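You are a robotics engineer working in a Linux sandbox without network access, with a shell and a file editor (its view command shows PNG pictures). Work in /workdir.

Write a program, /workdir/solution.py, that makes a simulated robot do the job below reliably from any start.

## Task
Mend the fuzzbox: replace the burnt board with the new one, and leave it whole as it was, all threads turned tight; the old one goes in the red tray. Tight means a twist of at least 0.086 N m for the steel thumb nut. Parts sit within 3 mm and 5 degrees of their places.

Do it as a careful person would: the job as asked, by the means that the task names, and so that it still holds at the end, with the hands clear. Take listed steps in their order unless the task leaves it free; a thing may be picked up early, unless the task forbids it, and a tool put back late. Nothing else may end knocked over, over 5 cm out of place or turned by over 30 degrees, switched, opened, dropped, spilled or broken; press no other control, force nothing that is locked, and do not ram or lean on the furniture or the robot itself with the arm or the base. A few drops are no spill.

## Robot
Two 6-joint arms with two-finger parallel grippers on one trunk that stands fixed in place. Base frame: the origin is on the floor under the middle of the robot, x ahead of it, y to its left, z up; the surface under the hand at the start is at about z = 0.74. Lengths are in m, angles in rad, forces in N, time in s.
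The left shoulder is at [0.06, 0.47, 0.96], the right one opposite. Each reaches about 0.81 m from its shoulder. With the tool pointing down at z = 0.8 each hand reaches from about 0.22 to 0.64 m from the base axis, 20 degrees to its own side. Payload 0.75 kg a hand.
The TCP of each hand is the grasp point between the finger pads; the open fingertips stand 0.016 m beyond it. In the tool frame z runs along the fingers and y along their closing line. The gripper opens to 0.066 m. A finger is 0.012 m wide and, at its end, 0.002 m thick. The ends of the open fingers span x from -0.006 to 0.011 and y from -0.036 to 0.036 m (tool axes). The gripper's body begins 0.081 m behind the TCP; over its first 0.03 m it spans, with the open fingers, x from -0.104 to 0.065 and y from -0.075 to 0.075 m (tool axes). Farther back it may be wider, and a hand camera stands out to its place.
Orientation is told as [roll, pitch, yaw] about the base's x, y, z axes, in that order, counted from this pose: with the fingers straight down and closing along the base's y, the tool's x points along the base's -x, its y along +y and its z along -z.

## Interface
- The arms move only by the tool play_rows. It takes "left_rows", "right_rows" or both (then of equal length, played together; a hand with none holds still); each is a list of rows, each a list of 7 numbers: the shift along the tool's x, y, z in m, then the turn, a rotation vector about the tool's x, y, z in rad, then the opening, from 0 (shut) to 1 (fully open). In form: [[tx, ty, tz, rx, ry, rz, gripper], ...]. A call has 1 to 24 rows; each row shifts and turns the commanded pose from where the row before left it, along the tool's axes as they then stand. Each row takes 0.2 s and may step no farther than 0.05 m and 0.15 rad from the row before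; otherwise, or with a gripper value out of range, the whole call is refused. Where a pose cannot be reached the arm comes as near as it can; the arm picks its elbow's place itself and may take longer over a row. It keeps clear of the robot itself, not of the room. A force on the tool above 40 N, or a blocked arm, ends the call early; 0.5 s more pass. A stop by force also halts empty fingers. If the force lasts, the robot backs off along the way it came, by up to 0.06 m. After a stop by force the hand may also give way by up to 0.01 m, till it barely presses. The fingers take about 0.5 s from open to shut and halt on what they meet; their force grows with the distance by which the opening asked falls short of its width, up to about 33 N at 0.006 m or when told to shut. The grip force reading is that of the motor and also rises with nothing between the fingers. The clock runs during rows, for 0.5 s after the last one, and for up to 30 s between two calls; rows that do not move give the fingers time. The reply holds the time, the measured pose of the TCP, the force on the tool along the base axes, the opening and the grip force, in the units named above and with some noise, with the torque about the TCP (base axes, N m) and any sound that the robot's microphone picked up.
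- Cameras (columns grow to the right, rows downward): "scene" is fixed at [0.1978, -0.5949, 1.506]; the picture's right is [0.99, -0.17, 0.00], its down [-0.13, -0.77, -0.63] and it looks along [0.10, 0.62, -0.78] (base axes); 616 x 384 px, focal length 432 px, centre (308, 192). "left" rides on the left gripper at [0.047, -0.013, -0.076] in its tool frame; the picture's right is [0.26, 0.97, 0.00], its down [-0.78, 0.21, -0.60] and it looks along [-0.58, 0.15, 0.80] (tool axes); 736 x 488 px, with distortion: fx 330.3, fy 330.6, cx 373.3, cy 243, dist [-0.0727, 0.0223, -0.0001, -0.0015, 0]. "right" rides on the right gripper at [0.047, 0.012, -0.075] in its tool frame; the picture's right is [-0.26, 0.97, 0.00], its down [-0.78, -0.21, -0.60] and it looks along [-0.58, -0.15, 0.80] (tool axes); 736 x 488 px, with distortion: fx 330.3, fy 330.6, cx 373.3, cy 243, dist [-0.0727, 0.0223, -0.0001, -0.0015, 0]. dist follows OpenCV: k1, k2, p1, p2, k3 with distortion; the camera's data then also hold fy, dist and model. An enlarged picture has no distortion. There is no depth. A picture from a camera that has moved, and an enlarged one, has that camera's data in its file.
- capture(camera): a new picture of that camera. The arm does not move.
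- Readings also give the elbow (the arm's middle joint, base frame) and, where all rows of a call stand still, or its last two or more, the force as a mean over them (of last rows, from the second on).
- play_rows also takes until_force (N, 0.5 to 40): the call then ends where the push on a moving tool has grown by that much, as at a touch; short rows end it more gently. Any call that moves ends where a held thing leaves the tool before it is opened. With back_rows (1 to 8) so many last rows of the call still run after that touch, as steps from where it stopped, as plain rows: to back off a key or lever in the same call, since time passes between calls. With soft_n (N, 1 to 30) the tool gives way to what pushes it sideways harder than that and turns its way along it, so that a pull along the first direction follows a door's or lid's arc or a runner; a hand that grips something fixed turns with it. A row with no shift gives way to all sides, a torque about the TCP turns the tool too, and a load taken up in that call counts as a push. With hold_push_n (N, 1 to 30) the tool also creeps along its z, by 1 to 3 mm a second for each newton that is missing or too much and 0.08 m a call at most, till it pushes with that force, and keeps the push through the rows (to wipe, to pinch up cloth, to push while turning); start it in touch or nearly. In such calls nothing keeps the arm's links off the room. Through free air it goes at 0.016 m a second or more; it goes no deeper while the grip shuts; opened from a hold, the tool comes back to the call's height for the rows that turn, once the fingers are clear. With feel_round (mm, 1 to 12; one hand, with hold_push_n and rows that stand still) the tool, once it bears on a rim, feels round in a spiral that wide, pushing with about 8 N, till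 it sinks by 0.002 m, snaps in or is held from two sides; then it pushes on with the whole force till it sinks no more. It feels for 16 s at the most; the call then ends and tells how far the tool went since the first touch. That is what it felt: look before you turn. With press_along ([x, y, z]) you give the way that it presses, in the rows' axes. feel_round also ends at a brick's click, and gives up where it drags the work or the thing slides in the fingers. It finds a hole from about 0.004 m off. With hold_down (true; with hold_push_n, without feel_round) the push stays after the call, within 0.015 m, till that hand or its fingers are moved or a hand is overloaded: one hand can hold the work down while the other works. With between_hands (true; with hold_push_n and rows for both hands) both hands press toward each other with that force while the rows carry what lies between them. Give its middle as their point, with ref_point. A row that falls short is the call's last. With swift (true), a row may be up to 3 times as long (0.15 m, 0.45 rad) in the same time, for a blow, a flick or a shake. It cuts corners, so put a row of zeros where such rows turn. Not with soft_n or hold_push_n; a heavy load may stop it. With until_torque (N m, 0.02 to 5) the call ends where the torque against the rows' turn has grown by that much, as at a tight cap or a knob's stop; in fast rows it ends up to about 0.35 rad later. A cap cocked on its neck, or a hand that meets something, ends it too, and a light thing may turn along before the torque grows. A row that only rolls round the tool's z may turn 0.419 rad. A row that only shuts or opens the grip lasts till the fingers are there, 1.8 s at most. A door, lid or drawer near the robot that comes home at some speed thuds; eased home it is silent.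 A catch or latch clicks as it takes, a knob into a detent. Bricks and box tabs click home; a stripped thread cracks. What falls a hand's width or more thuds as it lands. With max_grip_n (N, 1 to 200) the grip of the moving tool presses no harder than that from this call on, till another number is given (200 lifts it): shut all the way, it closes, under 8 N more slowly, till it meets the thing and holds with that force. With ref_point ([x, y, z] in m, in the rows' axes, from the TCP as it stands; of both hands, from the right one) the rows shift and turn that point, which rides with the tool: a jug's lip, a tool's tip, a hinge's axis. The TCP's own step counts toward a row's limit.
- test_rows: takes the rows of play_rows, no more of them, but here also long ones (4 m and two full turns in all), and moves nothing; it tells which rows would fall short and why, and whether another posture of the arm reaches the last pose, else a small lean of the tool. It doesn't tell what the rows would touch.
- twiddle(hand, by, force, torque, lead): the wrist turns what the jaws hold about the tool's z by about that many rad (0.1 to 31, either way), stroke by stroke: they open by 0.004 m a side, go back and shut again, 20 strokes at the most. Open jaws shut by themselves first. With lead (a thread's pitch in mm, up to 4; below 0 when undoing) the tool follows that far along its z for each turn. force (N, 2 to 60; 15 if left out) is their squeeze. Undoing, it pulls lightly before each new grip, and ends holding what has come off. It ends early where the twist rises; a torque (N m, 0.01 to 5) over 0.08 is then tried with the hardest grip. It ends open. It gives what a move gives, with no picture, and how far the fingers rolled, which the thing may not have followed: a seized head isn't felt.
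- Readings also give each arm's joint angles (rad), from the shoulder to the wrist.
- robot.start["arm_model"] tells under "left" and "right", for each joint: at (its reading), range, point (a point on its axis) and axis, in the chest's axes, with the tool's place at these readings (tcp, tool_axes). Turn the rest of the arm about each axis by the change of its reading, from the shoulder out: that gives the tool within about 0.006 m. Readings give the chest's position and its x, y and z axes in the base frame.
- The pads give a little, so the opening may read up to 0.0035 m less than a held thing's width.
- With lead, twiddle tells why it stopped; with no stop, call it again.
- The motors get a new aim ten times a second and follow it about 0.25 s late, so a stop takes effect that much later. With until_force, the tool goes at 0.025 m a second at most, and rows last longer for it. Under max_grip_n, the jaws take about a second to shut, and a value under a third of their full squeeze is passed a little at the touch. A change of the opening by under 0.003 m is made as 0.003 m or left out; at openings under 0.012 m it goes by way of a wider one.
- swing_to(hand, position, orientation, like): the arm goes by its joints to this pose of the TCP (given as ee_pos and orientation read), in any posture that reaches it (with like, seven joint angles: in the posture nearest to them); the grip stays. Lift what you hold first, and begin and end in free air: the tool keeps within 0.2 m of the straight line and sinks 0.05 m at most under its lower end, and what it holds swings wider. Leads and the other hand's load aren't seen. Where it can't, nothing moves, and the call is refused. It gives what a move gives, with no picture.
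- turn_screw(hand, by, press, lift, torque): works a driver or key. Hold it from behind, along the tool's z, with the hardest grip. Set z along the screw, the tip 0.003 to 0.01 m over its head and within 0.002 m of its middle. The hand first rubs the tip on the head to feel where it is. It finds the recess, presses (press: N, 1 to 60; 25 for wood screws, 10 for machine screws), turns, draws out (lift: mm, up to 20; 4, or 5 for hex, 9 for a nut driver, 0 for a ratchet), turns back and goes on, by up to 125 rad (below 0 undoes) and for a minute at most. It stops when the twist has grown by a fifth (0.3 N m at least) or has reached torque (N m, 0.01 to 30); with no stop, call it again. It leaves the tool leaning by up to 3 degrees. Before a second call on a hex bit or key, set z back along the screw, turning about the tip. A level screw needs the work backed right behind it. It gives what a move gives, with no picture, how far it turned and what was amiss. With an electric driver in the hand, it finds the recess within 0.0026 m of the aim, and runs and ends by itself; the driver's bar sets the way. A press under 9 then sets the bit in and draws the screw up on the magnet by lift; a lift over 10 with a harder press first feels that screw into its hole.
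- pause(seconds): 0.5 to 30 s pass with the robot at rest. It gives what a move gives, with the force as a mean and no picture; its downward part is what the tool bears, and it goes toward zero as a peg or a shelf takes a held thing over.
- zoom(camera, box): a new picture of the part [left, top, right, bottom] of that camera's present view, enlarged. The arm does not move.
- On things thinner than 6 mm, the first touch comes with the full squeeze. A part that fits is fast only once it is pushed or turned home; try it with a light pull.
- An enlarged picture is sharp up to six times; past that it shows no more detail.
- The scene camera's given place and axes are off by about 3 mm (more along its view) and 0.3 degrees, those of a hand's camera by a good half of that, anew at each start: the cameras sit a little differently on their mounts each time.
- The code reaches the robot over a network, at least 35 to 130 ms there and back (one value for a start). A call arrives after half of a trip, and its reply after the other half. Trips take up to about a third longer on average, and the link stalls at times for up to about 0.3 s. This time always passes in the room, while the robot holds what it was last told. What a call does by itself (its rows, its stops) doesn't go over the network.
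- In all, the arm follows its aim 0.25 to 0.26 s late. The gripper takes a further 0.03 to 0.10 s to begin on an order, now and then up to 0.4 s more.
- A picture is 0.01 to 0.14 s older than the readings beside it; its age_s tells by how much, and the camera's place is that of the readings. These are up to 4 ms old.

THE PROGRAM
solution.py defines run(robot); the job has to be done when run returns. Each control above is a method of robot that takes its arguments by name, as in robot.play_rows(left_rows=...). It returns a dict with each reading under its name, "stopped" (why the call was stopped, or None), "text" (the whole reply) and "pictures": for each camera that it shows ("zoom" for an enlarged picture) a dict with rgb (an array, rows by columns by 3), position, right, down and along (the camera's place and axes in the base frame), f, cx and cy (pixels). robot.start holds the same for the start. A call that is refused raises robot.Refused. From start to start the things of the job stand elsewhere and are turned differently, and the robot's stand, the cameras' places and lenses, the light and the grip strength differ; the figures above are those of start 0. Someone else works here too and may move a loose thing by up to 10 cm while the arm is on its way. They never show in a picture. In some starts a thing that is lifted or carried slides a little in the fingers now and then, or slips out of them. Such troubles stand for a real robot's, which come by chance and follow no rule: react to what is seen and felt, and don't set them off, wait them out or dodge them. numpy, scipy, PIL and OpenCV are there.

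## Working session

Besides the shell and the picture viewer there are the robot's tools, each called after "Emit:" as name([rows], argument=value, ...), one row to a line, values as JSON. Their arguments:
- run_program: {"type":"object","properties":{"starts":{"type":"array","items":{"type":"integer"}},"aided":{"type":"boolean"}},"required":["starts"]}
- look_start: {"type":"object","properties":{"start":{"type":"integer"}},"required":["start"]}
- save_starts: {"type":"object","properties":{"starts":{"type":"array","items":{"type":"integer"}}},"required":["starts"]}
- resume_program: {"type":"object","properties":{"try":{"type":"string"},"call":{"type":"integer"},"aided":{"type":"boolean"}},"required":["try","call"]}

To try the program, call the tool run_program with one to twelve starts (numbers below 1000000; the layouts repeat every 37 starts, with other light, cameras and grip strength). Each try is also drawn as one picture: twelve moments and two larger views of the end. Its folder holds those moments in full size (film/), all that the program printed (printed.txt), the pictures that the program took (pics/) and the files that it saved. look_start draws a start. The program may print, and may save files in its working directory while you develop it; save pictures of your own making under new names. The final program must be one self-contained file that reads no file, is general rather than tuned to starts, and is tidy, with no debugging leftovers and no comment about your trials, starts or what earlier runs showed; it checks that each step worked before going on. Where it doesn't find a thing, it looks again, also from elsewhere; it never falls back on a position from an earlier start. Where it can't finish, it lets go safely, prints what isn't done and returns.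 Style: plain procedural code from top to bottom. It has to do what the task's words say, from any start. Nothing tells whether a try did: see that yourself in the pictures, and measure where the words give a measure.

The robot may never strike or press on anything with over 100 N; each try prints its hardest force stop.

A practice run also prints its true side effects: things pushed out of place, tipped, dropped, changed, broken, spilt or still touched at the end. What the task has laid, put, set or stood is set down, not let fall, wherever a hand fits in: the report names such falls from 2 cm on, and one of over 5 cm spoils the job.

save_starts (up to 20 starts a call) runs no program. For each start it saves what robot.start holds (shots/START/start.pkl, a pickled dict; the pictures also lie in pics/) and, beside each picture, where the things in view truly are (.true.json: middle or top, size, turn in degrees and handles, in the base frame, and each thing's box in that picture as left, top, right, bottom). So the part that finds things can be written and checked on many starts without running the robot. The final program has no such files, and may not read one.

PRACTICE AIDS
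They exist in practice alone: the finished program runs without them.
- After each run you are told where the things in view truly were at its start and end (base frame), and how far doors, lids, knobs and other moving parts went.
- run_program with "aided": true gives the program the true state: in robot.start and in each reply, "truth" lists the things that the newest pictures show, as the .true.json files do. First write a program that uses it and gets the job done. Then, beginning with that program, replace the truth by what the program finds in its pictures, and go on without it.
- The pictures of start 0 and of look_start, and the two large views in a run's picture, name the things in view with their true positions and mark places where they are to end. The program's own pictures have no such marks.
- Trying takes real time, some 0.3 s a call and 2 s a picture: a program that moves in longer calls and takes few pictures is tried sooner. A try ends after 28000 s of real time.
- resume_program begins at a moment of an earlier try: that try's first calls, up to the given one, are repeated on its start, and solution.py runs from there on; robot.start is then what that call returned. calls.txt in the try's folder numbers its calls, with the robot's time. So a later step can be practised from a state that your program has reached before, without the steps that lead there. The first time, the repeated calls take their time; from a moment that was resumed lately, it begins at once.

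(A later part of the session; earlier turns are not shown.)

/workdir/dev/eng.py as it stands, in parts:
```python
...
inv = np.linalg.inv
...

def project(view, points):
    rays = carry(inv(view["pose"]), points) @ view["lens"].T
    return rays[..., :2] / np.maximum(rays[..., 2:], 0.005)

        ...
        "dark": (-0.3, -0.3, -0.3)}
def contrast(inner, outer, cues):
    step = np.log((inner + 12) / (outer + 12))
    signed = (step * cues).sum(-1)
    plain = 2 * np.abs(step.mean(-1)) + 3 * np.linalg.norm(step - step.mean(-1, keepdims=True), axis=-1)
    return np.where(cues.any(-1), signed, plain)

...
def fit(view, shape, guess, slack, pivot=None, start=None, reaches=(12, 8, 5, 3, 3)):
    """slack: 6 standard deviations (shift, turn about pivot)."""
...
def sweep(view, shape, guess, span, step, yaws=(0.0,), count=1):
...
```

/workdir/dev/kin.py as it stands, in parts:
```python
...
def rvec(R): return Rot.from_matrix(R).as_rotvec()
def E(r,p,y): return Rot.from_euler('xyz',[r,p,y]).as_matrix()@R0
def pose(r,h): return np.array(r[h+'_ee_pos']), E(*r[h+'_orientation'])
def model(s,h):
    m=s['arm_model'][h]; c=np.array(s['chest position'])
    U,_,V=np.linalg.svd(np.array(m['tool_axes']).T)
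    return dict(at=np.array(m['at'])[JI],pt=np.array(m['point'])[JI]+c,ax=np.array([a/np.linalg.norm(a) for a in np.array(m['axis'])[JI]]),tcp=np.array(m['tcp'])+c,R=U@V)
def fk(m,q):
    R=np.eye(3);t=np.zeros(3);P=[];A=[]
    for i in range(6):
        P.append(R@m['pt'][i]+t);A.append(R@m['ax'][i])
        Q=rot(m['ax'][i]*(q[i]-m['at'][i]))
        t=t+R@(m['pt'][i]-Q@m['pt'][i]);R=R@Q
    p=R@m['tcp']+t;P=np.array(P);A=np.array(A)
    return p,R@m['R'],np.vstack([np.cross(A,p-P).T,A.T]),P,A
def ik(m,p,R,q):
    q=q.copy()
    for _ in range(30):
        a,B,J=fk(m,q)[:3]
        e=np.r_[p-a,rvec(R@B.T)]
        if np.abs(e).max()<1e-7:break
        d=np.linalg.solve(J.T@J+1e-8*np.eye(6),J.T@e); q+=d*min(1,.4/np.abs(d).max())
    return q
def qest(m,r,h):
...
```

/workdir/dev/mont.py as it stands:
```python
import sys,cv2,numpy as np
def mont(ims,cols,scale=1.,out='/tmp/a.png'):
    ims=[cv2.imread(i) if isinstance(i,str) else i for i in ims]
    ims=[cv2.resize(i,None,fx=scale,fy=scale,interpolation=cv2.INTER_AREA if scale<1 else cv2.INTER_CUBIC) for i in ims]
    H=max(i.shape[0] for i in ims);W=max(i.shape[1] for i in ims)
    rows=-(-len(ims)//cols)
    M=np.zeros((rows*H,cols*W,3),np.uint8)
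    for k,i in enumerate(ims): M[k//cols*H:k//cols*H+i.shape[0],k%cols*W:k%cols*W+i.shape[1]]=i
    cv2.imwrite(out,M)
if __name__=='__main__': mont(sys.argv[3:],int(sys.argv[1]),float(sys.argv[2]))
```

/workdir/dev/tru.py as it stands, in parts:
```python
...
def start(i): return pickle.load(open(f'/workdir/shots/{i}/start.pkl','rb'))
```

```bash
cd /workdir; cat > solution.py <<'E'
import sys; sys.path.insert(0,'/workdir/dev')
from kin import *
def run(robot):
    s=robot.start;log=[]
    cmd={h:pose(s,h) for h in('left','right')}
    def play(h,poses,**kw):
        rows=[]
        for p,R in poses:
            p0,Ra=cmd[h]; rows.append([*map(float,Ra.T@(p-p0)),*map(float,rvec(Ra.T@R)),1.]); cmd[h]=(p,R)
        return robot.play_rows(**{h+'_rows':rows},**kw)
    robot.swing_to(hand='right',position=[.3,-.3,1.],orientation=[0,0,0])
    h='left';m=model(s,h)
    r=robot.swing_to(hand=h,position=[.38,.04,.88],orientation=[0,0,0]); cmd[h]=(np.array([.38,.04,.88]),E(0,0,0))
    q0=ik(m,*cmd[h],m['at'])
    def goq(tag,qs):
        r=play(h,[fk(m,q)[:2] for q in qs]); log.append((tag,qs,r))
    sg=np.array([1,-1,1,1,1,1.])
    for j in (0,2,3,4):
        goq('dith',[q0+sg*.03*(1-k/15)*(-1)**k for k in range(16)])
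        for k in range(1,25): goq('j%d'%j,[q0+np.eye(6)[j]*.001*k])
    goq('dith',[q0+sg*.03*(1-k/15)*(-1)**k for k in range(16)])
    for k in range(1,26): goq('z',[ik(m,np.array([.38,.04,.88-.002*k]),E(0,0,0),q0)])
    pickle.dump((s,q0,log),open('log.pkl','wb'))
E
cat > dev/an1.py <<'E'
import sys
from kin import *
np.set_printoptions(precision=1,suppress=True,linewidth=250,floatmode='fixed')
s,q0,log=pickle.load(open(sys.argv[1]+'/log.pkl','rb'))
m=model(s,'left');G={}
for tag,qs,r in log: G.setdefault(tag,[]).append(np.r_[qest(m,r,'left')[0]-q0,pose(r,'left')[0]-fk(m,qs[-1])[0]]*1e3)
for k,v in G.items():
    v=np.array(v)
    if k[0]=='j': print(k,v[:,int(k[1])],'others ptp',np.ptp(v[:,:6],axis=0))
    if k=='z': print('rad',v[:,6:8]@[.6,-.8]);print('tan',v[:,6:8]@[.8,.6]);print('z',v[:,8])
    if k=='dith': print(v)
E
```

```text
(no output)
```

Emit:
run_program(starts=[8])

```text
start 8: the program ran to its end; ended at 115 s after 128 calls; force stops 0; side effects: none; picture: runs/008_start8/film.png
truly, at the start (base frame, m): fuzzbox case middle [0.41, 0.042, 0.769], turned -94.0 degrees; fuzzbox cover middle [0.41, 0.042, 0.793], turned -94.0 degrees; new board middle [0.49, 0.33, 0.756], turned -61.0 degrees; steel thumb nut middle [0.4, 0.1, 0.789], turned -94.0 degrees; steel thumb nut middle [0.391, -0.014, 0.789], turned -94.0 degrees; cream pedal knob middle [0.449, 0.063, 0.793], turned -94.0 degrees; cream pedal knob middle [0.446, 0.015, 0.793], turned -94.0 degrees; red tray top [0.503, -0.265, 0.744], turned -81.0 degrees; blue spares tray middle [0.49, 0.33, 0.746], turned -61.0 degrees; red tray middle [0.503, -0.265, 0.752], turned -81.0 degrees; fuzzbox leaflet middle [0.721, 0.031, 0.873], turned -99.0 degrees
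truly, at the end (base frame, m): fuzzbox case middle [0.41, 0.042, 0.769], turned -94.0 degrees; fuzzbox cover middle [0.41, 0.042, 0.793], turned -94.0 degrees; new board middle [0.49, 0.33, 0.756], turned -61.0 degrees; steel thumb nut middle [0.4, 0.1, 0.789], turned -94.0 degrees; steel thumb nut middle [0.391, -0.014, 0.789], turned -94.0 degrees; cream pedal knob middle [0.449, 0.063, 0.793], turned -94.0 degrees; cream pedal knob middle [0.446, 0.015, 0.793], turned -94.0 degrees; red tray top [0.503, -0.265, 0.744], turned -81.0 degrees; blue spares tray middle [0.49, 0.33, 0.746], turned -61.0 degrees; red tray middle [0.503, -0.265, 0.752], turned -81.0 degrees; fuzzbox leaflet middle [0.721, 0.031, 0.873], turned -99.0 degrees
```

```bash
cd /workdir/dev; python3 an1.py $(ls -d ../runs/* | tail -1)
```

```text
[[ -0.8  20.9  12.3  -1.9  -1.1  -1.7  -2.5   4.5 -14.6]
 [  0.3  18.8   6.8  -1.1  -4.3  -1.2  -1.4   2.1 -12.2]
 [  1.5  17.9  17.2  -2.3  -4.7   5.0  -3.5   4.0 -14.6]
 [  1.9  16.6  15.2  -5.6  -3.8   3.6  -2.9   3.9 -13.1]
 [  2.8   9.5  27.9  -4.9  -6.8   5.5  -4.7   5.2 -13.1]]
j0 [-0.7 -0.6 -0.5 -0.5  0.4  1.3  1.5  2.4  2.5  2.6  2.8  3.3  3.8  5.5  6.2  6.3  7.8 12.3 12.6 12.7 12.7 13.9 13.9 16.6] others ptp [17.3  1.9  4.1  6.6  9.1  3.8]
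j2 [10.1 10.8 10.7 11.4 11.5 11.8 16.3 16.6 17.3 17.4 17.5 17.6 21.5 22.6 22.5 22.1 22.3 29.5 30.0 31.6 30.9 31.2 33.4 33.8] others ptp [ 0.3  0.7 23.7  1.2  7.2  1.1]
j3 [-2.3 -2.4 -2.4 -2.3 -2.3 -2.4 -2.4 -2.4  6.6  6.7  6.7  6.7  7.2 11.4 11.4 11.5 11.5 11.6 11.0 10.9 11.0 11.7 11.7 11.8] others ptp [ 0.5  0.4  3.0 14.2  9.0  1.3]
j4 [-3.9 -3.8 -3.8 -8.0 -6.8 -6.7 -6.5 -6.6 -6.8  2.8  4.1  4.6  4.8  4.8  4.8  4.9  4.9  0.7  0.7 16.6 16.2 17.0 16.9 17.0] others ptp [ 1.3  2.7 10.7  1.0 25.0  0.6]
rad [-6.5 -5.9 -4.6 -3.4 -3.6 -3.7 -3.3 -4.1 -4.0 -3.2 -3.4 -3.6 -3.0 -3.5 -3.5 -3.9 -3.3 -3.0 -3.7 -3.7 -3.5 -3.5 -2.9 -3.8 -3.3]
tan [-0.7 -0.6 -0.4 -0.3 -0.7 -0.6 -0.4 -0.6 -0.5 -0.5 -0.5 -0.4 -0.5 -0.5 -0.4 -0.3 -0.3 -0.4 -0.1 -0.3 -0.3 -0.2 -0.4 -0.2 -0.0]
z [-11.1  -9.2  -7.1  -5.9  -5.7  -5.5  -5.6  -5.5  -5.5  -5.1  -5.1  -5.9  -5.1  -5.1  -5.4  -6.4  -4.9  -5.0  -4.9  -5.9  -5.1  -6.1  -5.1  -5.1  -5.4]
```

```bash
cd /workdir/dev; mkdir -p parts; cat > parts/10_head.py <<'E'
"""Mend the fuzzbox: take it apart, swap the board and put it together again.

Poses are 4 x 4 matrices in the base frame. A thing's shape is a list of convex
solids, whose outlines are fitted to the edges in the hand cameras' pictures.
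"""
from types import SimpleNamespace

import cv2
import numpy as np
from numpy.linalg import inv, norm
from scipy.optimize import least_squares
from scipy.spatial.transform import Rotation

X, Y, Z = np.eye(3)
DOWN = np.diag([-1.0, 1.0, -1.0])  # tool axes with the fingers straight down
JOINTS = [0, 1, 3, 4, 5, 6]
STICTION = np.array([0.0045, 0.013, 0.007, 0.002, 0.003, 0.005])  # rad that a joint trails its command
REACH = 0.594  # shoulder to wrist, short of a stretched elbow
WRIST = 0.2  # wrist to TCP
TIP = 0.016  # TCP to fingertips
SPAN = 0.066  # full opening
TABLE = 0.74
DECK = TABLE + 0.043  # top face of the cover on the closed box
TRAVEL = 0.88  # height of the TCP between places


# ---------------------------------------------------------------- geometry

def turn(vector):
    return cv2.Rodrigues(np.asarray(vector, float))[0]


def turn_vector(matrix):
    return Rotation.from_matrix(matrix[:3, :3]).as_rotvec()


def frame(place=(0, 0, 0), axes=None):
    pose = np.eye(4)
    pose[:3, 3] = place
    if axes is not None:
        pose[:3, :3] = axes
    return pose


def level(place, yaw=0.0):
    return frame(place, turn(yaw * Z))


def yaw_of(pose):
    return np.arctan2(pose[1, 0], pose[0, 0])


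def carry(pose, points):
    return np.asarray(points, float) @ pose[:3, :3].T + pose[:3, 3]


def difference(pose, other):
    """Shift and turn vector that lead from other to pose."""
    return np.r_[pose[:3, 3] - other[:3, 3], turn_vector(pose @ inv(other))]


def nudge(pose, change):
    return frame(pose[:3, 3] + change[:3], turn(change[3:]) @ pose[:3, :3])


def raised(pose, height):
    return frame(height * Z) @ pose


def prism(plan, *heights):
    return np.array([[x, y, z] for z in heights for x, y in plan])


def circle(radius, x=0.0, y=0.0):
    return [(x + radius * np.cos(a), y + radius * np.sin(a)) for a in np.arange(32) * np.pi / 16]


def oblong(length, width, radius=0.0, x=0.0, y=0.0):
    arc = np.linspace(0, np.pi / 2, 4 if radius else 1)
    return [(x + i * (length / 2 - radius * (1 - np.cos(a))), y + j * (width / 2 - radius * (1 - np.sin(a))))
            for i in (-1, 1) for j in (-1, 1) for a in arc]


def require(condition, trouble):
    if not condition:
        raise RuntimeError(trouble)


E
cat > parts/20_shapes.py <<'E'
# ---------------------------------------------------------------- shapes

# How the logarithms of red, green and blue step up across an outline, going in.
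CUES = {"pink": (1, -2, 1), "unpink": (-1, 2, -1), "yellow": (1.5, 0, -1.5), "blue": (-1.5, 0, 1.5),
        "red": (1.5, -1.5, 0), "dark": (-0.4, -0.4, -0.4), "any": (0, 0, 0)}

# The box's frame lies in the middle of the cover's top face, y toward the knobs.
STUDS = [(-0.057, -0.014), (0.057, -0.014)]
SHAFTS = [(-0.024, 0.038), (0.024, 0.038)]
SWITCH = (0.0, -0.030)

COVER = [(prism(circle(0.0063, *SWITCH), 0.023), "unpink"),
         (prism(circle(0.009, *SWITCH), 0, 0.023), None),
         (np.vstack([prism(oblong(0.145, 0.12), 0), prism(oblong(0.143, 0.118), -0.04)]), "pink", "top")]
NUT = [(prism(circle(0.0106), 0.0125), "unpink"), (prism(circle(0.011), 0, 0.013), None)]
KNOB = [(prism(circle(0.0097), 0.0006, 0.0147), "unpink")]


def shifted(shape, place):
    return [(solid + place, *rest) for solid, *rest in shape]


WHOLE_BOX = (sum((shifted(NUT, (*at, 0)) for at in STUDS), [])
             + sum((shifted(KNOB, (*at, 0.002)) for at in SHAFTS), []) + COVER)

# One finger with a margin, as two solids; y counts from its pad.
FINGER = [np.array([(0.009, -0.001, 0.019), (-0.0035, -0.001, 0.019), (0.009, 0.003, 0.019), (-0.014, -0.001, -0.06),
                    (0.025, -0.001, -0.06), (0.025, 0.036, -0.06), (-0.014, 0.036, -0.06)]),
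          np.array([(0.021, 0.014, -0.028), (0.021, 0.03, -0.028), (0.028, 0.05, -0.045), (-0.02, 0.03, -0.03),
                    (-0.02, 0.05, -0.06), (0.028, 0.0, -0.06), (0.028, 0.05, -0.06)])]


E
cat > parts/30_arm.py <<'E'
# ---------------------------------------------------------------- arms

def new_arm(robot, name):
    """Everything known of one arm. fix holds what calibration finds: offsets of
    the six joints, a shift of the base, and a shift and turn of the camera."""
    model, chest = robot.start["arm_model"][name], np.array(robot.start["chest position"])
    axes = np.array(model["axis"])[JOINTS]
    arm = SimpleNamespace(
        robot=robot, name=name, side=1 if name == "left" else -1, zero=np.array(model["at"])[JOINTS],
        points=np.array(model["point"])[JOINTS] + chest, axes=axes / norm(axes, axis=1)[:, None],
        tool=frame(model["tcp"] + chest, Rotation.from_matrix(np.transpose(model["tool_axes"])).as_matrix()),
        fix=np.zeros(15), lead=np.zeros(6), sag=np.array([0, -0.014, -0.008, 0, 0, 0]), opening=SPAN)
    arm.mount = inv(read_pose(arm, robot.start)) @ camera_pose(robot.start["pictures"][name])
    take_readings(arm, robot.start)
    guess_command(arm)
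    return arm


def read_pose(arm, reply):
    axes = Rotation.from_euler("xyz", reply[arm.name + "_orientation"]).as_matrix() @ DOWN
    return frame(reply[arm.name + "_ee_pos"], axes)


def camera_pose(picture):
    axes = np.transpose([picture[key] for key in ("right", "down", "along")])
    return frame(picture["position"], Rotation.from_matrix(axes).as_matrix())


def chain(arm, angles):
    """The tool's pose as the robot reckons it at these joint angles, and its Jacobian."""
    pose, points, axes = np.eye(4), [], []
    for point, axis, angle in zip(arm.points, arm.axes, angles - arm.zero):
        points.append(carry(pose, point))
        axes.append(pose[:3, :3] @ axis)
        spin = turn(axis * angle)
        pose = pose @ frame(point - spin @ point, spin)
    pose = pose @ arm.tool
    return pose, np.hstack([np.cross(axes, pose[:3, 3] - points), axes]).T


def true_pose(arm, angles, fix):
    return frame(fix[6:9]) @ chain(arm, angles + fix[:6])[0]


def true_camera(arm, angles, fix):
    return true_pose(arm, angles, fix) @ nudge(arm.mount, fix[9:])


def angles_at(arm, reading, rough):
    """Joint angles near the rough ones that agree with a pose as it was read."""
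    pose, rates = chain(arm, rough)
    weight = np.array([20, 20, 20, 2, 2, 2])
    rates = rates * weight[:, None]
    return rough + np.linalg.solve(rates.T @ rates + np.eye(6), rates.T @ (difference(reading, pose) * weight))


def angles_for(arm, goal, angles):
    """Joint angles that truly put the tool at goal, or as near as the elbow allows."""
    for _ in range(25):
        pose, rates = chain(arm, angles + arm.fix[:6])
        weight = np.array([1, 1, 1, 0.05, 0.05, 0.05])
        miss, rates = difference(goal, frame(arm.fix[6:9]) @ pose) * weight, rates * weight[:, None]
        step = np.linalg.lstsq(rates, miss, rcond=None)[0]
        if angles[2] + step[2] < 0.42:
            bend, column = 0.42 - angles[2], rates[:, 2].copy()
            rates[:, 2] = 0
            step = np.linalg.lstsq(rates, miss - bend * column, rcond=None)[0]
            step[2] = bend
        angles = angles + step * 0.3 / max(0.3, np.abs(step).max())
        if np.abs(step).max() < 1e-4:
            break
    return angles


def take_readings(arm, reply):
    arm.angles = angles_at(arm, read_pose(arm, reply), np.array(reply[arm.name + "_joint angles"])[JOINTS])
    arm.pose = true_pose(arm, arm.angles, arm.fix)
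    arm.width = reply[arm.name + "_gripper_width"]
    arm.force = np.array(reply[arm.name + "_contact_force"])


def guess_command(arm):
    """After the robot has moved by its own account, its command lies about here."""
    arm.command = chain(arm, arm.angles + arm.sag + arm.lead)[0]


def play(arm, commands, **options):
    rows = []
    for command in commands:
        step = inv(arm.command) @ command
        rows.append([*map(float, step[:3, 3]), *map(float, turn_vector(step)), float(arm.opening / SPAN)])
        arm.command = command
    for first in range(0, len(rows), 24):
        reply = arm.robot.play_rows(**{arm.name + "_rows": rows[first:first + 24]}, **options)
        take_readings(arm, reply)
        if reply["stopped"]:
            guess_command(arm)
            break
    return reply


def move(arm, *goals, stride=0.03, free=True, **options):
    """Go through the goals in straight lines. Each joint's command runs ahead by its
    friction; in free air, what is missed at the end corrects the following moves."""
    pose, angles, commands = arm.pose, arm.angles, []
    for goal in goals:
        way = difference(goal, pose)
        count = int(max(norm(way[:3]) / stride, norm(way[3:]) / 0.1)) + 1
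        shares = list(np.arange(1, count + 1) / count)
        if goal is goals[-1] and norm(way[:3]) > 0.008 * count:
            shares[-1:] = [1 - 0.4 / count, 1 - 0.12 / count, 1]
        for share in shares:
            following = angles_for(arm, nudge(pose, way * share), angles)
            arm.lead = np.clip(arm.lead + 2.5 * (following - angles), -STICTION, STICTION)
            angles = following
            commands.append(chain(arm, angles + arm.lead + arm.sag)[0])
        pose = goal
    reply = play(arm, commands, **options)
    if free and not reply["stopped"]:
        arm.sag = arm.sag + angles - arm.angles
    return reply


def heading(arm, place):
    """The yaw that points from the shoulder to this place."""
    away = place[:2] - arm.points[1][:2]
    return np.arctan2(away[1], away[0])


def stretch(arm, pose):
    return norm(carry(pose, -WRIST * Z) - arm.points[1] - arm.fix[6:9])


def hand_pose(place, yaw, lean=0.0):
    """Fingers down, the camera looking along yaw, the fingertips leant that way."""
    return frame(place, turn(yaw * Z) @ turn(-lean * Y) @ DOWN)


def rest(arm):
    above = raised(arm.pose, max(0.0, TRAVEL - arm.pose[2, 3]))
    move(arm, above, hand_pose([0.3, 0.38 * arm.side, 0.95], -0.4 * arm.side))


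E
python3 - <<'E'
s=open('eng.py').read()
body=s[s.index('def project'):]
import re
body=body[:body.index('CUES = ')]+body[body.index('def contrast'):]
head='''# ---------------------------------------------------------------- pictures

def make_view(picture, pose):
    lens = np.array([[picture["f"], 0, picture["cx"]], [0, picture.get("fy", picture["f"]), picture["cy"]], [0, 0, 1]])
    rgb = np.asarray(picture["rgb"], np.float32)
    if "dist" in picture:
        rgb = cv2.undistort(rgb, lens, np.asarray(picture["dist"], float))
    return {"rgb": cv2.GaussianBlur(rgb, (0, 0), 0.8), "lens": lens, "pose": pose,
            "free": np.ones(rgb.shape[:2], np.uint8)}


def blank_out(view, points):
    ring = cv2.convexHull(np.clip(project(view, points), -3e4, 3e4).round().astype(np.int32))
    cv2.fillConvexPoly(view["free"], ring, 0)


def look(arm):
    """A picture from the hand's camera, with the fingers marked as in the way."""
    picture = arm.robot.capture(camera=arm.name)["pictures"][arm.name]
    arm.angles = angles_at(arm, camera_pose(picture) @ inv(arm.mount), arm.angles)
    arm.pose = true_pose(arm, arm.angles, arm.fix)
    view = make_view(picture, true_camera(arm, arm.angles, arm.fix))
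    for solid in FINGER:
        for side in (1, -1):
            blank_out(view, carry(arm.pose, (solid + arm.width / 2 * Y) * [1, side, 1]))
    return view


'''
open('parts/40_vis.py','w').write(head+body+'\n\n')
E
cat > parts/50_find.py <<'E'
# ---------------------------------------------------------------- finding and calibrating

def viewpoint(arm, place, distance, yaw, lean=0.0):
    """A pose that shows the place just beyond the fingertips, drawn back into reach."""
    pose = hand_pose(place, yaw, lean)
    sight = (TIP - 0.004) * Z - arm.mount[:3, 3]
    pose[:3, 3] -= pose[:3, :3] @ sight / norm(sight) * distance
    while stretch(arm, pose) > REACH - 0.01:
        bearing = heading(arm, pose[:3, 3])
        pose = nudge(pose, np.r_[turn(bearing * Z) @ X * -0.002, turn(bearing * Z) @ Y * -0.02])
    return pose


def locate(view, shape, guess, span, step, yaws, slack, pivot=None, count=4):
    fits = [fit(view, shape, start, slack, pivot) for _, start in sweep(view, shape, guess, span, step, yaws, count)]
    return max(fits, key=lambda found: found[1])


def find_box(arms):
    for place in ([0.39, 0.03], [0.32, 0.12], [0.46, -0.06], [0.32, -0.08], [0.46, 0.14]):
        for arm in arms:
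            guess = level([*place, DECK])
            move(arm, viewpoint(arm, guess[:3, 3], 0.22, -0.9 * arm.side, -0.1))
            view = look(arm)
            pose, support, info = locate(view, WHOLE_BOX, guess, 0.18, 0.006, np.arange(36) * np.pi / 18,
                                         [0.015] * 3 + [0.08] * 3, count=8)
            if support > 0.6:
                return arm, level([*pose[:2, 3], DECK], yaw_of(pose))
            rest(arm)
    raise RuntimeError("the fuzzbox was not found")


def solve_fix(arm, sightings, box, box_slack):
    """The arm's errors, and the box's place, that best explain how its camera saw the box."""
    spread = np.r_[0.012, 0.008, 0.008, 0.035, 0.035, 0.06, 0.008, 0.004, 0.003, [0.0013] * 3, [0.002] * 3,
                   box_slack * np.array([1, 1, 5])]

    def placed(values):
        return level(box[:3, 3] + [*values[15:17], 0], yaw_of(box) + values[17])

    def misses(scaled):
        values = scaled * spread
        rows = [difference(true_camera(arm, angles, values[:15]) @ seen, placed(values)) for angles, seen in sightings]
        rows = (np.array(rows) / [4e-4, 4e-4, 5e-4, 3e-3, 3e-3, 2e-3]).ravel()
        return np.r_[rows / (1 + (rows / 4) ** 2) ** 0.25, scaled]

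    result = least_squares(misses, np.r_[arm.fix, 0, 0, 0] / spread, max_nfev=20)
    arm.fix = (result.x * spread)[:15]
    arm.pose = true_pose(arm, arm.angles, arm.fix)
    return placed(result.x * spread), np.median(np.abs(result.fun[:-18]))


def calibrate(arm, box, box_slack):
    """Look at the box from several sides to learn where the hand truly is."""
    sightings = []
    for swing, lean, distance in [(0, -0.2, 0.14), (-1.3, 0, 0.1), (-0.5, 0.35, 0.12), (0.1, -0.3, 0.08),
                                  (1.9, -0.2, 0.085), (1.0, 0, 0.08), (0, 0, 0.075)]:
        yaw = heading(arm, box[:3, 3]) + swing * arm.side
        move(arm, viewpoint(arm, box[:3, 3], distance, yaw, lean))
        view = look(arm)
        span = 0.03 if len(sightings) < 2 else 0.012
        pose, support, info = locate(view, WHOLE_BOX, box, span, 0.003, (-0.07, 0, 0.07), [0.015] * 3 + [0.08] * 3, count=2)
        if support > 0.55:
            sightings.append((arm.angles, inv(view["pose"]) @ pose))
            box, miss = solve_fix(arm, sightings, box, box_slack)
            note('calib', arm.name, round(miss, 2), (arm.fix * 1e3).round(1), box[:3, 3].round(4), np.degrees(yaw_of(box)).round(1))
    return box


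E
cat > harness.py <<'E'
"""dev harness: builds the program from parts, logs calls and fits, checkpoints stages"""
import glob,pickle,types,os,sys,time,re,numpy as np,cv2
np.set_printoptions(suppress=True,linewidth=250,precision=4)
def load():
    M=types.ModuleType('M')
    M.note=lambda *a:None
    for f in sorted(glob.glob('/workdir/dev/parts/*.py')): exec(compile(open(f).read(),f,'exec'),M.__dict__)
    return M
STD=re.compile(r'^(clock|chest|(left|right)(_ee_pos|_orientation|_contact_force|_wrist_torque|_gripper_|_joint|_elbow| joints allow))')
class Proxy:
    def __init__(s,robot,M,n=0):
        s.r=robot;s.start=robot.start;s.Refused=robot.Refused;s.n=n;s.f=open('log.txt','w');s.M=M;s.truth=robot.start.get('truth');s.t0=time.time()
        M.note=s.note;os.makedirs('views',exist_ok=True);s.fits=[]
        look=M.look
        def look2(arm,*a,**k):
            v=look(arm,*a,**k);v['n']=s.n
            d={k:x for k,x in v.items() if k not in('rgb','free')};d.update(free=cv2.imencode('.png',v['free'])[1],tool=arm.pose,width=arm.width,hand=arm.name,pic=s.pic,who=[sys._getframe(i).f_code.co_name for i in(1,2,3)])
            pickle.dump(d,open('views/%03d.pkl'%s.n,'wb'));return v
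        M.look=look2;fit=M.fit
        def fit2(view,shape,guess,*a,**k):
            o=fit(view,shape,guess,*a,**k);who=sys._getframe(1).f_code.co_name
            pickle.dump((view.get('n'),who,shape,guess,a,k,o[0],o[1]),open('fits.pkl','ab'))
            if who!='locate': s.note('  fit',who,'sup %.2f'%o[1],'d',(M.difference(o[0],guess)*[1e3,1e3,1e3,57.3,57.3,57.3]).round(1))
            return o
        M.fit=fit2;loc=M.locate
        def loc2(view,shape,guess,*a,**k):
            o=loc(view,shape,guess,*a,**k);s.note('  locate',sys._getframe(1).f_code.co_name,'sup %.2f'%o[1],'at',(o[0][:3,3]*1e3).round(1),'d',(M.difference(o[0],guess)*[1e3,1e3,1e3,57.3,57.3,57.3]).round(1));return o
        M.locate=loc2
    def note(s,*a): print(*a,file=s.f,flush=True)
    def __reduce__(s): return (int,())
    def __getattr__(s,name):
        def call(**k):
            try: r=getattr(s.r,name)(**k)
            except s.Refused as e: s.n+=1;s.note(s.n,name,'REFUSED',e);raise
            s.n+=1
            if r.get('truth'): s.truth=r['truth']
            if r.get('pictures'): s.pic={a:b for a,b in list(r['pictures'].values())[0].items() if a!='rgb'}
            h=k.get('hand') or ('left' if 'left_rows' in k else 'right')
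            if 'clock' in r:
                fr=sys._getframe(1)
                while fr.f_code.co_name in('play','move'): fr=fr.f_back
                s.note(s.n,'%.0fs'%r['clock'],fr.f_code.co_name,h[0],*([name] if name!='play_rows' else []),*['%s=%s'%(a,b) for a,b in k.items() if 'rows' not in a and a!='hand'],(np.array(r[h+'_ee_pos'])*1e3).round(1),'F',np.round(r[h+'_contact_force']).astype(int),'Tz',r[h+'_wrist_torque'][2],'w %.1f/%.0f'%(r[h+'_gripper_width']*1e3,r[h+'_gripper_force']),*[l for l in r['text'].split('\n') if not STD.match(l)],*(['STOP'] if r['stopped'] else []))
            elif name=='test_rows': s.note(s.n,name,r['text'])
            else: s.note(s.n,name,k.get('camera'))
            return r
        return call
    def save(s,tag,state): pickle.dump((s.n,state),open('ck_%s.pkl'%tag,'wb'));s.note('CHECKPOINT',tag,s.n)
    def tell(s,*keys):
        for t in s.truth or []:
            if any(k in t['name'] for k in keys) and 'centre' in t: s.note('   truth',t['name'],t['centre'],t.get('size'),t.get('yaw'),t.get('tilt'))
def getview(M,run,n):
    d=pickle.load(open(f'{run}/views/{n:03d}.pkl','rb'));f=[g for g in glob.glob(f'{run}/pics/*.png') if int(os.path.basename(g).split('_')[0])==n][0]
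    v=M.make_view(dict(d['pic'],rgb=cv2.imread(f)[:,:,::-1]),d['pose']);v.update(d);v['free']=cv2.imdecode(d['free'],0);return v
def getfits(run):
    f=open(run+'/fits.pkl','rb');L=[]
    while True:
        try:L.append(pickle.load(f))
        except EOFError:return L
E
cat > ../solution.py <<'E'
import sys; sys.path.insert(0,'/workdir/dev')
import harness,numpy as np
M=harness.load()
def run(robot):
    robot=harness.Proxy(robot,M);globals().update({k:v for k,v in M.__dict__.items() if k!='run'})
    arms=[new_arm(robot,n) for n in('left','right')]
    for a in arms: rest(a)
    first,box=find_box(arms)
    for a in sorted(arms,key=lambda a:a is not first):
        box=calibrate(a,box,.02 if a is first else 1e-5); rest(a)
    robot.save('cal',(arms,box))
    rng=np.random.default_rng(0)
    for a in arms:
      for k in range(6):
        p=carry(box,[-a.side*rng.uniform(.04,.08),rng.uniform(-.06,0),.05]);g=hand_pose(p,heading(a,p))
        move(a,frame(rng.uniform(-.05,.0,3)*[1,-a.side,0]+.07*Z)@g);L=[]
        for h in(.03,.02,.012,.007,.003,0,0,0):
            move(a,raised(g,h));d=difference(a.pose,raised(g,h));L.append('%4.1f %4.1f %4.1f (%.1f)'%(*(g[:3,:3].T@d[:3]*1e3),norm(d[3:])*57.3))
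        note('SERVO',' | '.join(L))
      rest(a)
E
```

```text
(no output)
```

Emit:
run_program(starts=[8], aided=true)

```text
start 8: the program ran to its end; ended at 184 s after 144 calls; force stops 0; side effects: none; picture: runs/009_start8/film.png
truly, at the start (base frame, m): fuzzbox case middle [0.41, 0.042, 0.769], turned -94.0 degrees; fuzzbox cover middle [0.41, 0.042, 0.793], turned -94.0 degrees; new board middle [0.49, 0.33, 0.756], turned -61.0 degrees; steel thumb nut middle [0.4, 0.1, 0.789], turned -94.0 degrees; steel thumb nut middle [0.391, -0.014, 0.789], turned -94.0 degrees; cream pedal knob middle [0.449, 0.063, 0.793], turned -94.0 degrees; cream pedal knob middle [0.446, 0.015, 0.793], turned -94.0 degrees; red tray top [0.503, -0.265, 0.744], turned -81.0 degrees; blue spares tray middle [0.49, 0.33, 0.746], turned -61.0 degrees; red tray middle [0.503, -0.265, 0.752], turned -81.0 degrees; fuzzbox leaflet middle [0.721, 0.031, 0.873], turned -99.0 degrees
truly, at the end (base frame, m): fuzzbox case middle [0.41, 0.042, 0.769], turned -94.0 degrees; fuzzbox cover middle [0.41, 0.042, 0.793], turned -94.0 degrees; new board middle [0.49, 0.33, 0.756], turned -61.0 degrees; steel thumb nut middle [0.4, 0.1, 0.789], turned -94.0 degrees; steel thumb nut middle [0.391, -0.014, 0.789], turned -94.0 degrees; cream pedal knob middle [0.449, 0.063, 0.793], turned -94.0 degrees; cream pedal knob middle [0.446, 0.015, 0.793], turned -94.0 degrees; red tray top [0.503, -0.265, 0.744], turned -81.0 degrees; blue spares tray middle [0.49, 0.33, 0.746], turned -61.0 degrees; red tray middle [0.503, -0.265, 0.752], turned -81.0 degrees
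```

```bash
cd /workdir; R=$(ls -d runs/* | tail -1); grep -E 'calib |locate|SERVO|CHECK|STOP|REFU' $R/log.txt | cut -c1-220; tail -1 $R/calls.txt; tail -1 $R/log.txt
```

```text
  locate find_box sup 0.92 at [399.5  18.7 780.6] d [   9.5  -11.3   -2.4   -0.9   -1.2 -103.2]
  locate calibrate sup 0.93 at [405.5  26.9 778.7] d [ 6.   8.2 -4.3 -1.6  0.3  0.2]
calib left 0.01 [  2.9  -3.3  -1.4 -19.1  24.1   5.5  -0.8  -0.6   1.2   0.   -0.1  -0.2  -0.1   0.   -0. ] [0.4048 0.0349 0.783 ] -103.0
  locate calibrate sup 0.92 at [402.5  47.5 781. ] d [-2.2 12.6 -2.   0.5 -1.5 -0.7]
calib left 0.68 [  2.2  -3.   -2.    8.8  28.4 143.    0.3  -0.2   1.6  -0.3   0.5  -0.2   0.5  -0.5  -0.2] [0.4027 0.0399 0.783 ] -95.2
  locate calibrate sup 0.79 at [402.7  38.5 783.4] d [-0.1 -1.5  0.4  0.2 -0.1  0.1]
calib left 0.39 [  0.4  -4.5   2.7   9.2  23.9 153.1  -0.1  -0.    1.1  -0.    0.4  -1.2   1.4  -0.6  -0.2] [0.4031 0.0408 0.783 ] -94.5
  locate calibrate sup 0.90 at [403.4  40.1 783.7] d [ 0.3 -0.8  0.7 -0.1 -0.1  0.2]
calib left 0.41 [  0.1  -1.7   1.1   9.2  23.4 150.2  -0.1   0.    2.   -0.    0.8  -1.    1.   -0.8  -0.3] [0.4037 0.0407 0.783 ] -94.6
  locate calibrate sup 0.92 at [404.4  40.3 783.6] d [ 0.7 -0.4  0.6  0.2  0.1  0.3]
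calib left 0.49 [  0.1  -1.6  -0.1   9.   23.8 148.   -0.1   0.    1.4  -0.2   1.2  -1.4   1.3  -0.4  -0.3] [0.4043 0.0405 0.783 ] -94.6
  locate calibrate sup 0.85 at [404.5  40.8 783.3] d [ 0.3  0.3  0.3  0.3 -0.  -0.4]
calib left 0.43 [  0.1  -1.9  -1.2   9.3  24.2 151.   -0.    0.    0.6  -0.2   1.1  -1.6   1.7   0.   -0.3] [0.4045 0.0403 0.783 ] -94.5
  locate calibrate sup 0.82 at [404.7  40.4 783.2] d [ 0.1  0.1  0.2  0.1 -0.  -0. ]
calib left 0.39 [  0.   -2.   -1.3   9.4  24.1 151.7  -0.    0.    0.5  -0.2   1.1  -1.6   1.7  -0.   -0.3] [0.4046 0.0402 0.783 ] -94.5
  locate calibrate sup 0.87 at [408.   38.9 785.1] d [ 3.4 -1.3  2.1  0.3  1.4 -0.2]
calib right 0.03 [  7.9   2.6   1.4 -22.6 -11.8   5.1  -7.    0.2  -0.9   0.1   0.2   0.2   0.1  -0.   -0. ] [0.4046 0.0402 0.783 ] -94.5
  locate calibrate sup 0.89 at [407.6  41.8 781.6] d [ 3.   1.6 -1.4  0.   0.   0.2]
calib right 0.34 [  2.8   1.7   2.2 -22.2 -11.2   2.2  -9.9  -0.4  -0.6  -2.1   1.   -0.1   0.2  -0.4  -0.2] [0.4046 0.0402 0.783 ] -94.5
  locate calibrate sup 0.79 at [404.2  39.5 782.9] d [-0.3 -0.7 -0.1  0.3  0.1 -0.2]
calib right 0.33 [  1.8   3.5  -2.6 -23.   -7.7   0.5 -10.6  -0.1  -0.7  -2.2   0.9   0.2   0.1   0.   -0.2] [0.4046 0.0402 0.783 ] -94.5
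  locate calibrate sup 0.83 at [403.8  40.4 783.2] d [-0.8  0.2  0.2 -0.1  0.  -0.2]
calib right 0.26 [  0.1   2.   -1.5 -22.7  -7.6  -2.2 -11.2   0.2  -1.2  -2.5   0.7   0.3  -0.1  -0.1  -0.2] [0.4046 0.0402 0.783 ] -94.5
  locate calibrate sup 0.89 at [403.2  38.9 782.2] d [-1.4 -1.3 -0.8 -0.1 -0.2 -0.2]
calib right 0.62 [  1.8  -1.7   0.5 -21.3  -5.9  -1.2  -9.1  -0.1  -2.   -2.4   1.5   0.8   0.7   0.7  -0.2] [0.4046 0.0402 0.783 ] -94.5
  locate calibrate sup 0.86 at [405.   39.6 783.4] d [ 0.4 -0.7  0.4  0.  -0.2  0.2]
calib right 0.63 [  2.3  -0.6  -1.1 -20.9  -5.2  -0.   -8.8  -0.2  -2.3  -2.3   1.7   0.4   1.1   0.9  -0.3] [0.4046 0.0402 0.783 ] -94.5
  locate calibrate sup 0.83 at [405.1  40.7 783.2] d [ 0.5  0.5  0.2  0.1 -0.   0.1]
calib right 0.59 [  2.1   0.6  -2.3 -20.9  -5.1   0.1  -9.   -0.3  -2.   -2.2   1.8   0.4   1.1   0.9  -0.3] [0.4046 0.0402 0.783 ] -94.5
CHECKPOINT cal 34
SERVO  0.7 -1.8  1.0 (0.5) | -2.9  0.0 -1.0 (0.7) |  0.2  0.0  0.2 (0.1) |  1.2  0.2  0.7 (0.2) |  0.9  0.2  0.7 (0.2) |  0.3  0.4 -0.1 (0.2) | -0.2  0.4  0.6 (0.2) |  0.8  0.5  0.5 (0.3)
SERVO -1.2  1.9 -0.4 (0.6) | -1.5 -0.4 -0.5 (0.3) |  0.2  0.4  1.0 (0.6) |  0.7 -0.5  1.0 (0.1) |  1.3 -1.2 -0.4 (0.4) | -1.6 -0.2 -1.0 (0.4) |  0.4  0.6 -0.1 (0.3) | -0.6 -0.1  1.1 (0.2)
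SERVO  0.3  1.9  3.3 (0.2) | -0.0 -0.3 -0.2 (0.3) | -0.1 -0.4 -0.1 (0.2) | -0.6 -1.1 -0.5 (0.3) |  0.7 -0.1  0.3 (0.2) |  1.3  0.7  0.4 (0.3) |  0.0  1.0  1.1 (0.1) | -0.3 -0.4 -0.0 (0.2)
SERVO  1.4  2.3  0.2 (0.2) | -1.6  0.6 -0.4 (0.4) | -1.3 -1.0 -0.7 (0.3) | -0.2 -1.3  0.7 (0.4) |  1.4 -0.2  2.1 (0.2) | -0.1  0.6 -1.1 (0.3) | -1.1  1.7 -0.9 (0.4) |  0.7 -0.9  1.3 (0.2)
SERVO  0.1 -1.1  1.4 (0.7) | -0.2 -0.3 -0.7 (0.0) | -0.2  0.4 -0.3 (0.1) |  0.3  0.4 -0.1 (0.1) |  0.9  0.2  0.5 (0.3) | -0.9  0.3 -0.9 (0.2) |  0.4  0.5  0.8 (0.4) |  0.9 -0.6  0.8 (0.7)
SERVO -0.4  0.8 -0.2 (0.3) | -0.7 -0.7 -1.2 (0.5) | -0.7  0.6  0.1 (0.3) |  0.4 -0.4  0.7 (0.3) |  1.1 -0.4 -0.1 (0.3) |  0.4 -0.1  1.1 (0.2) | -0.3  0.2  2.6 (0.2) |  2.2 -0.5  0.7 (0.8)
SERVO -1.1 -0.5  1.0 (0.4) | -0.2  0.5  1.1 (0.3) | -0.2 -0.1 -2.1 (0.2) |  0.1 -1.0  0.4 (0.2) |  0.5  0.0  0.7 (0.2) | -0.2 -0.6 -0.3 (0.3) |  0.3  0.1  0.1 (0.4) |  1.3  0.2  1.3 (0.4)
SERVO -1.1  1.3  0.1 (0.4) | -0.0 -1.2  1.2 (0.4) |  2.3 -0.5  2.2 (1.0) | -2.0  0.7 -1.4 (0.4) |  1.0  0.1  3.2 (0.3) | -0.2 -0.2 -4.7 (0.2) | -0.5 -0.2  1.6 (0.4) |  1.2  0.6 -0.6 (0.4)
SERVO  0.1  1.6  1.6 (0.4) | -1.1  0.8 -1.0 (0.4) | -0.1  0.7  0.7 (0.1) | -0.4 -1.1 -1.1 (0.2) |  0.0 -2.0  0.5 (0.3) |  1.2  1.4  1.1 (0.3) |  0.3  1.3  1.2 (0.3) | -0.7 -0.2 -1.8 (0.2)
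SERVO  1.5 -1.2  1.9 (0.5) | -1.9  0.6 -1.7 (0.4) | -1.0  1.8  0.1 (0.2) |  0.4 -0.2  0.6 (0.2) |  2.7 -2.0  3.4 (1.0) | -0.9  0.3  0.6 (0.3) |  2.3 -0.1  1.8 (0.7) | -0.3  0.0  1.2 (0.2)
SERVO  1.5 -0.6 -0.0 (0.5) | -2.6 -0.1 -1.0 (0.3) |  1.1  0.9  0.7 (0.3) |  1.2  1.7  1.8 (0.4) |  0.2 -1.4  0.5 (0.5) | -1.3 -0.7 -2.1 (0.2) | -0.1  0.0  1.1 (0.2) |  0.5  1.1  1.3 (0.2)
SERVO  0.2 -2.1 -1.1 (0.3) | -1.2  0.5  0.9 (0.2) | -1.1 -0.0 -0.9 (0.3) |  0.3  1.0 -0.1 (0.3) |  0.8  1.2  0.3 (0.4) | -0.5 -0.5 -0.0 (0.0) |  0.6 -0.5  3.4 (0.2) |  1.1 -0.3  0.5 (0.5)
144 184.2 s play_rows
144 184s rest r [ 305.9 -376.9  958.6] F [6 4 1] Tz -0.02 w 66.0/0
```

```bash
cd /workdir; sed -i 's/0.035, 0.035, 0.06,/0.035, 0.035, 0.1,/' dev/parts/50_find.py; cat > dev/hdr.py <<'E'
import sys; sys.path.insert(0,'/workdir/dev')
import harness,pickle,numpy as np
M=harness.load()
def begin(robot,ck=None):
    n,state=pickle.load(open('/workdir/runs/'+ck,'rb')) if ck else (0,None)
    robot=harness.Proxy(robot,M,n);globals().update({k:v for k,v in M.__dict__.items() if k!='run' and k[:2]!='__'})
    if ck:
        for a in state[0] if isinstance(state,tuple) else state.arms: a.robot=robot
    return robot,state
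E
cat dev/hdr.py - > solution.py <<'E'
def grip(a,w,**k):
    a.opening=w; return play(a,[a.command],**k)
def run(robot):
    robot,(arms,box)=begin(robot,'009_start8/ck_cal.pkl')
    a=arms[0]
    p=carry(box,[*SHAFTS[0],.0035+TIP]);g=hand_pose(p,heading(a,p))@frame(-.002*X)
    a.opening=.036
    for h in(.05,.025,.012,.005,0): move(a,raised(g,h))
    note(difference(a.pose,g)*1e3);look(a)
    grip(a,0);look(a)
    for h in(.004,.008,.012,.016,.024):
        move(a,raised(g,h),free=False);look(a);robot.tell('case','knob')
    robot.save('pull',(arms,box,g))
E
```

```text
(no output)
```

Emit:
resume_program(try="009_start8", call=34, aided=true)

```text
start 8: the program ran to its end; ended at 79 s after 18 calls; force stops 0; side effects: fuzz knob0 is still touched; picture: runs/010_start8/film.png
truly, at the start (base frame, m): fuzzbox case middle [0.41, 0.042, 0.769], turned -94.0 degrees; fuzzbox cover middle [0.41, 0.042, 0.793], turned -94.0 degrees; new board middle [0.49, 0.33, 0.756], turned -61.0 degrees; steel thumb nut middle [0.4, 0.1, 0.789], turned -94.0 degrees; steel thumb nut middle [0.391, -0.014, 0.789], turned -94.0 degrees; cream pedal knob middle [0.449, 0.063, 0.793], turned -94.0 degrees; cream pedal knob middle [0.446, 0.015, 0.793], turned -94.0 degrees; red tray top [0.503, -0.265, 0.744], turned -81.0 degrees; blue spares tray middle [0.49, 0.33, 0.746], turned -61.0 degrees; red tray middle [0.503, -0.265, 0.752], turned -81.0 degrees; fuzzbox leaflet middle [0.721, 0.031, 0.873], turned -99.0 degrees
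truly, at the end (base frame, m): fuzzbox case middle [0.407, 0.046, 0.773], turned -90.0 degrees; fuzzbox cover middle [0.406, 0.045, 0.797], turned -90.0 degrees; new board middle [0.49, 0.33, 0.756], turned -61.0 degrees; steel thumb nut middle [0.392, 0.102, 0.795], turned -90.0 degrees; steel thumb nut middle [0.393, -0.012, 0.791], turned -90.0 degrees; cream pedal knob middle [0.444, 0.069, 0.798], turned -93.0 degrees; cream pedal knob middle [0.445, 0.021, 0.797], turned -90.0 degrees; red tray top [0.503, -0.265, 0.744], turned -81.0 degrees; fuzzbox leaflet middle [0.721, 0.031, 0.873], turned -99.0 degrees; blue spares tray middle [0.49, 0.33, 0.746], turned -61.0 degrees; red tray middle [0.503, -0.265, 0.752], turned -81.0 degrees; red patch lead middle [0.742, 0.38, 0.748]
```

```bash
cd /workdir; R=$(ls -d runs/* | tail -1); cat $R/log.txt | cut -c1-220; ls $R/pics/*.png; python3 dev/mont.py 3 .8 $(ls $R/pics/*left.png | tail -7 | sed -n '1p;2p;7p')
```

```text
35 67s run l [446.5  59.7 839.4] F [-10  12   0] Tz 0.1 w 36.0/0
36 68s run l [448.7  56.4 824.9] F [-4  2  2] Tz 0.0 w 36.0/0
37 69s run l [451.6  56.6 814.1] F [ 1 -2  3] Tz 0.05 w 36.0/0
38 71s run l [450.2  58.9 804.8] F [ 2 -3  3] Tz -0.07 w 36.0/0
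39 71s run l [450.3  59.  800.3] F [-8 10  1] Tz 0.11 w 36.0/0
[ 0.434   1.1077 -0.2509  4.8248 -1.4235 -1.5145]
40 capture left
41 72s grip l [449.8  57.9 800.4] F [-7  8  2] Tz 0.08 w 18.3/33 left_mean force: [-6.74, 7.65, 1.32] right_mean force: [4.13, 2.67, -0.43]
42 capture left
43 73s run l [449.1  58.6 800.6] F [-2  4 -6] Tz -0.1 w 18.3/33
44 capture left
   truth fuzzbox case [0.409, 0.043, 0.769] [0.151, 0.12, 0.058] -93.0 0
   truth cream pedal knob [0.449, 0.064, 0.793] [0.02, 0.02, 0.016] -94.0 0
   truth cream pedal knob [0.446, 0.017, 0.793] [0.02, 0.02, 0.016] -93.0 0
45 75s run l [447.5  59.9 801.4] F [ 2 -1 -8] Tz 0.05 w 18.3/33
46 capture left
   truth fuzzbox case [0.408, 0.043, 0.769] [0.151, 0.12, 0.058] -92.0 1
   truth cream pedal knob [0.447, 0.066, 0.794] [0.02, 0.02, 0.016] -94.0 1
   truth cream pedal knob [0.445, 0.018, 0.793] [0.02, 0.02, 0.016] -92.0 1
47 76s run l [446.7  60.4 801.5] F [  3  -3 -11] Tz 0.07 w 18.3/34
48 capture left
   truth fuzzbox case [0.407, 0.044, 0.77] [0.151, 0.12, 0.058] -92.0 1
   truth cream pedal knob [0.446, 0.066, 0.794] [0.02, 0.02, 0.016] -94.0 1
   truth cream pedal knob [0.445, 0.018, 0.793] [0.02, 0.02, 0.016] -92.0 1
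49 77s run l [445.4  61.4 802.2] F [  2  -2 -12] Tz -0.03 w 18.3/33
50 capture left
   truth fuzzbox case [0.406, 0.044, 0.77] [0.151, 0.12, 0.058] -91.0 1
   truth cream pedal knob [0.445, 0.067, 0.795] [0.02, 0.02, 0.016] -94.0 1
   truth cream pedal knob [0.444, 0.019, 0.794] [0.02, 0.02, 0.016] -91.0 1
51 78s run l [445.1  63.3 806. ] F [  5  -5 -13] Tz -0.06 w 18.6/33
52 capture left
   truth fuzzbox case [0.407, 0.046, 0.773] [0.151, 0.12, 0.058] -90.0 3
   truth cream pedal knob [0.444, 0.069, 0.798] [0.02, 0.02, 0.016] -93.0 2
   truth cream pedal knob [0.445, 0.021, 0.797] [0.02, 0.02, 0.016] -90.0 3
CHECKPOINT pull 52
runs/010_start8/pics/051_left.png
runs/010_start8/pics/054_left.png
runs/010_start8/pics/056_left.png
runs/010_start8/pics/058_left.png
runs/010_start8/pics/060_left.png
runs/010_start8/pics/062_left.png
runs/010_start8/pics/065_left.png
```

View /tmp/a.png

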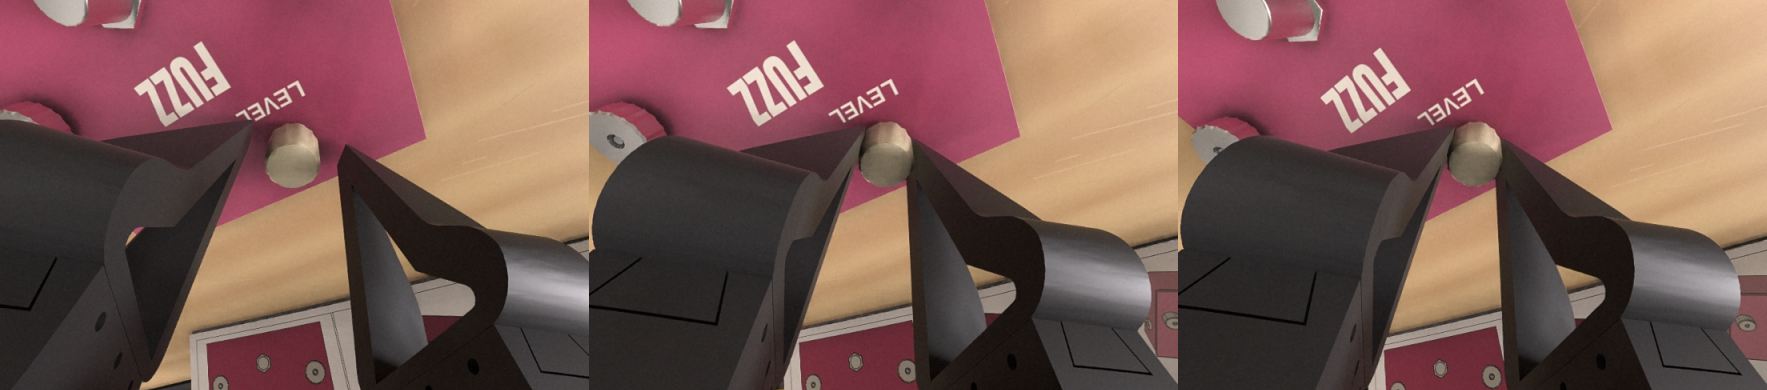

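```bash
cd /workdir; cat dev/hdr.py - > solution.py <<'E'
def grip(a,w,**k):
    a.opening=w; return play(a,[a.command],**k)
K=np.array([60,170,150,30,50,20.])
def bear(a,q,F,**k):
    J=chain(a,q)[1];tau=J[:3].T@F;qc=q+a.sag+tau/K
    g=chain(a,qc)[0];d=difference(g,a.command);n=int(norm(d[:3])/.01)+1
    r=play(a,[nudge(a.command,d*(i+1)/n) for i in range(n)]+[g]*3,**k)
    Fm=np.array(r.get(a.name+'_mean force',a.force))
    note('  e',((qc-a.sag-a.angles)*1e3).round(0),'tau',(-chain(a,a.angles)[1].T@np.r_[Fm,r[a.name+'_wrist_torque']]).round(2),'moved',(difference(a.pose,true_pose(a,q,a.fix))*1e3).round(1))
def run(robot):
    robot,(arms,box)=begin(robot,'009_start8/ck_cal.pkl')
    a,b=arms
    g=hand_pose(carry(box,[.015,0,0]),yaw_of(box)+np.arctan2(.83,-.56),1.05)@frame([-.008,0,-TIP])
    b.opening=0
    for h in(.07,.03,.012,.004,0): move(b,raised(g,h))
    q=b.angles
    for F in(5,10,15,20,25,30): bear(b,q,-F*Z)
    robot.zoom(camera='scene',box=[220,140,400,270]);robot.tell('case')
    robot.save('held',(arms,box))
    p=carry(box,[*SHAFTS[0],.0035+TIP]);g=hand_pose(p,heading(a,p))@frame(-.002*X)
    a.opening=.036
    for h in(.08,.025,.012,.005,0):
        move(a,raised(g,h))
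        if h>.05: look(a)
    note(difference(a.pose,g)*1e3);look(a)
    grip(a,0);robot.zoom(camera='scene',box=[220,140,400,270])
    q=a.angles
    for F in(6,9,12,15,18,21,24,27,30):
        bear(a,q,F*Z)
        if a.pose[2,3]>g[2,3]+.015:break
    r=robot.pause(seconds=.5);note(r['text'])
    look(a);robot.tell('case','knob')
    robot.save('pull',(arms,box,g))
E
```

```text
(no output)
```

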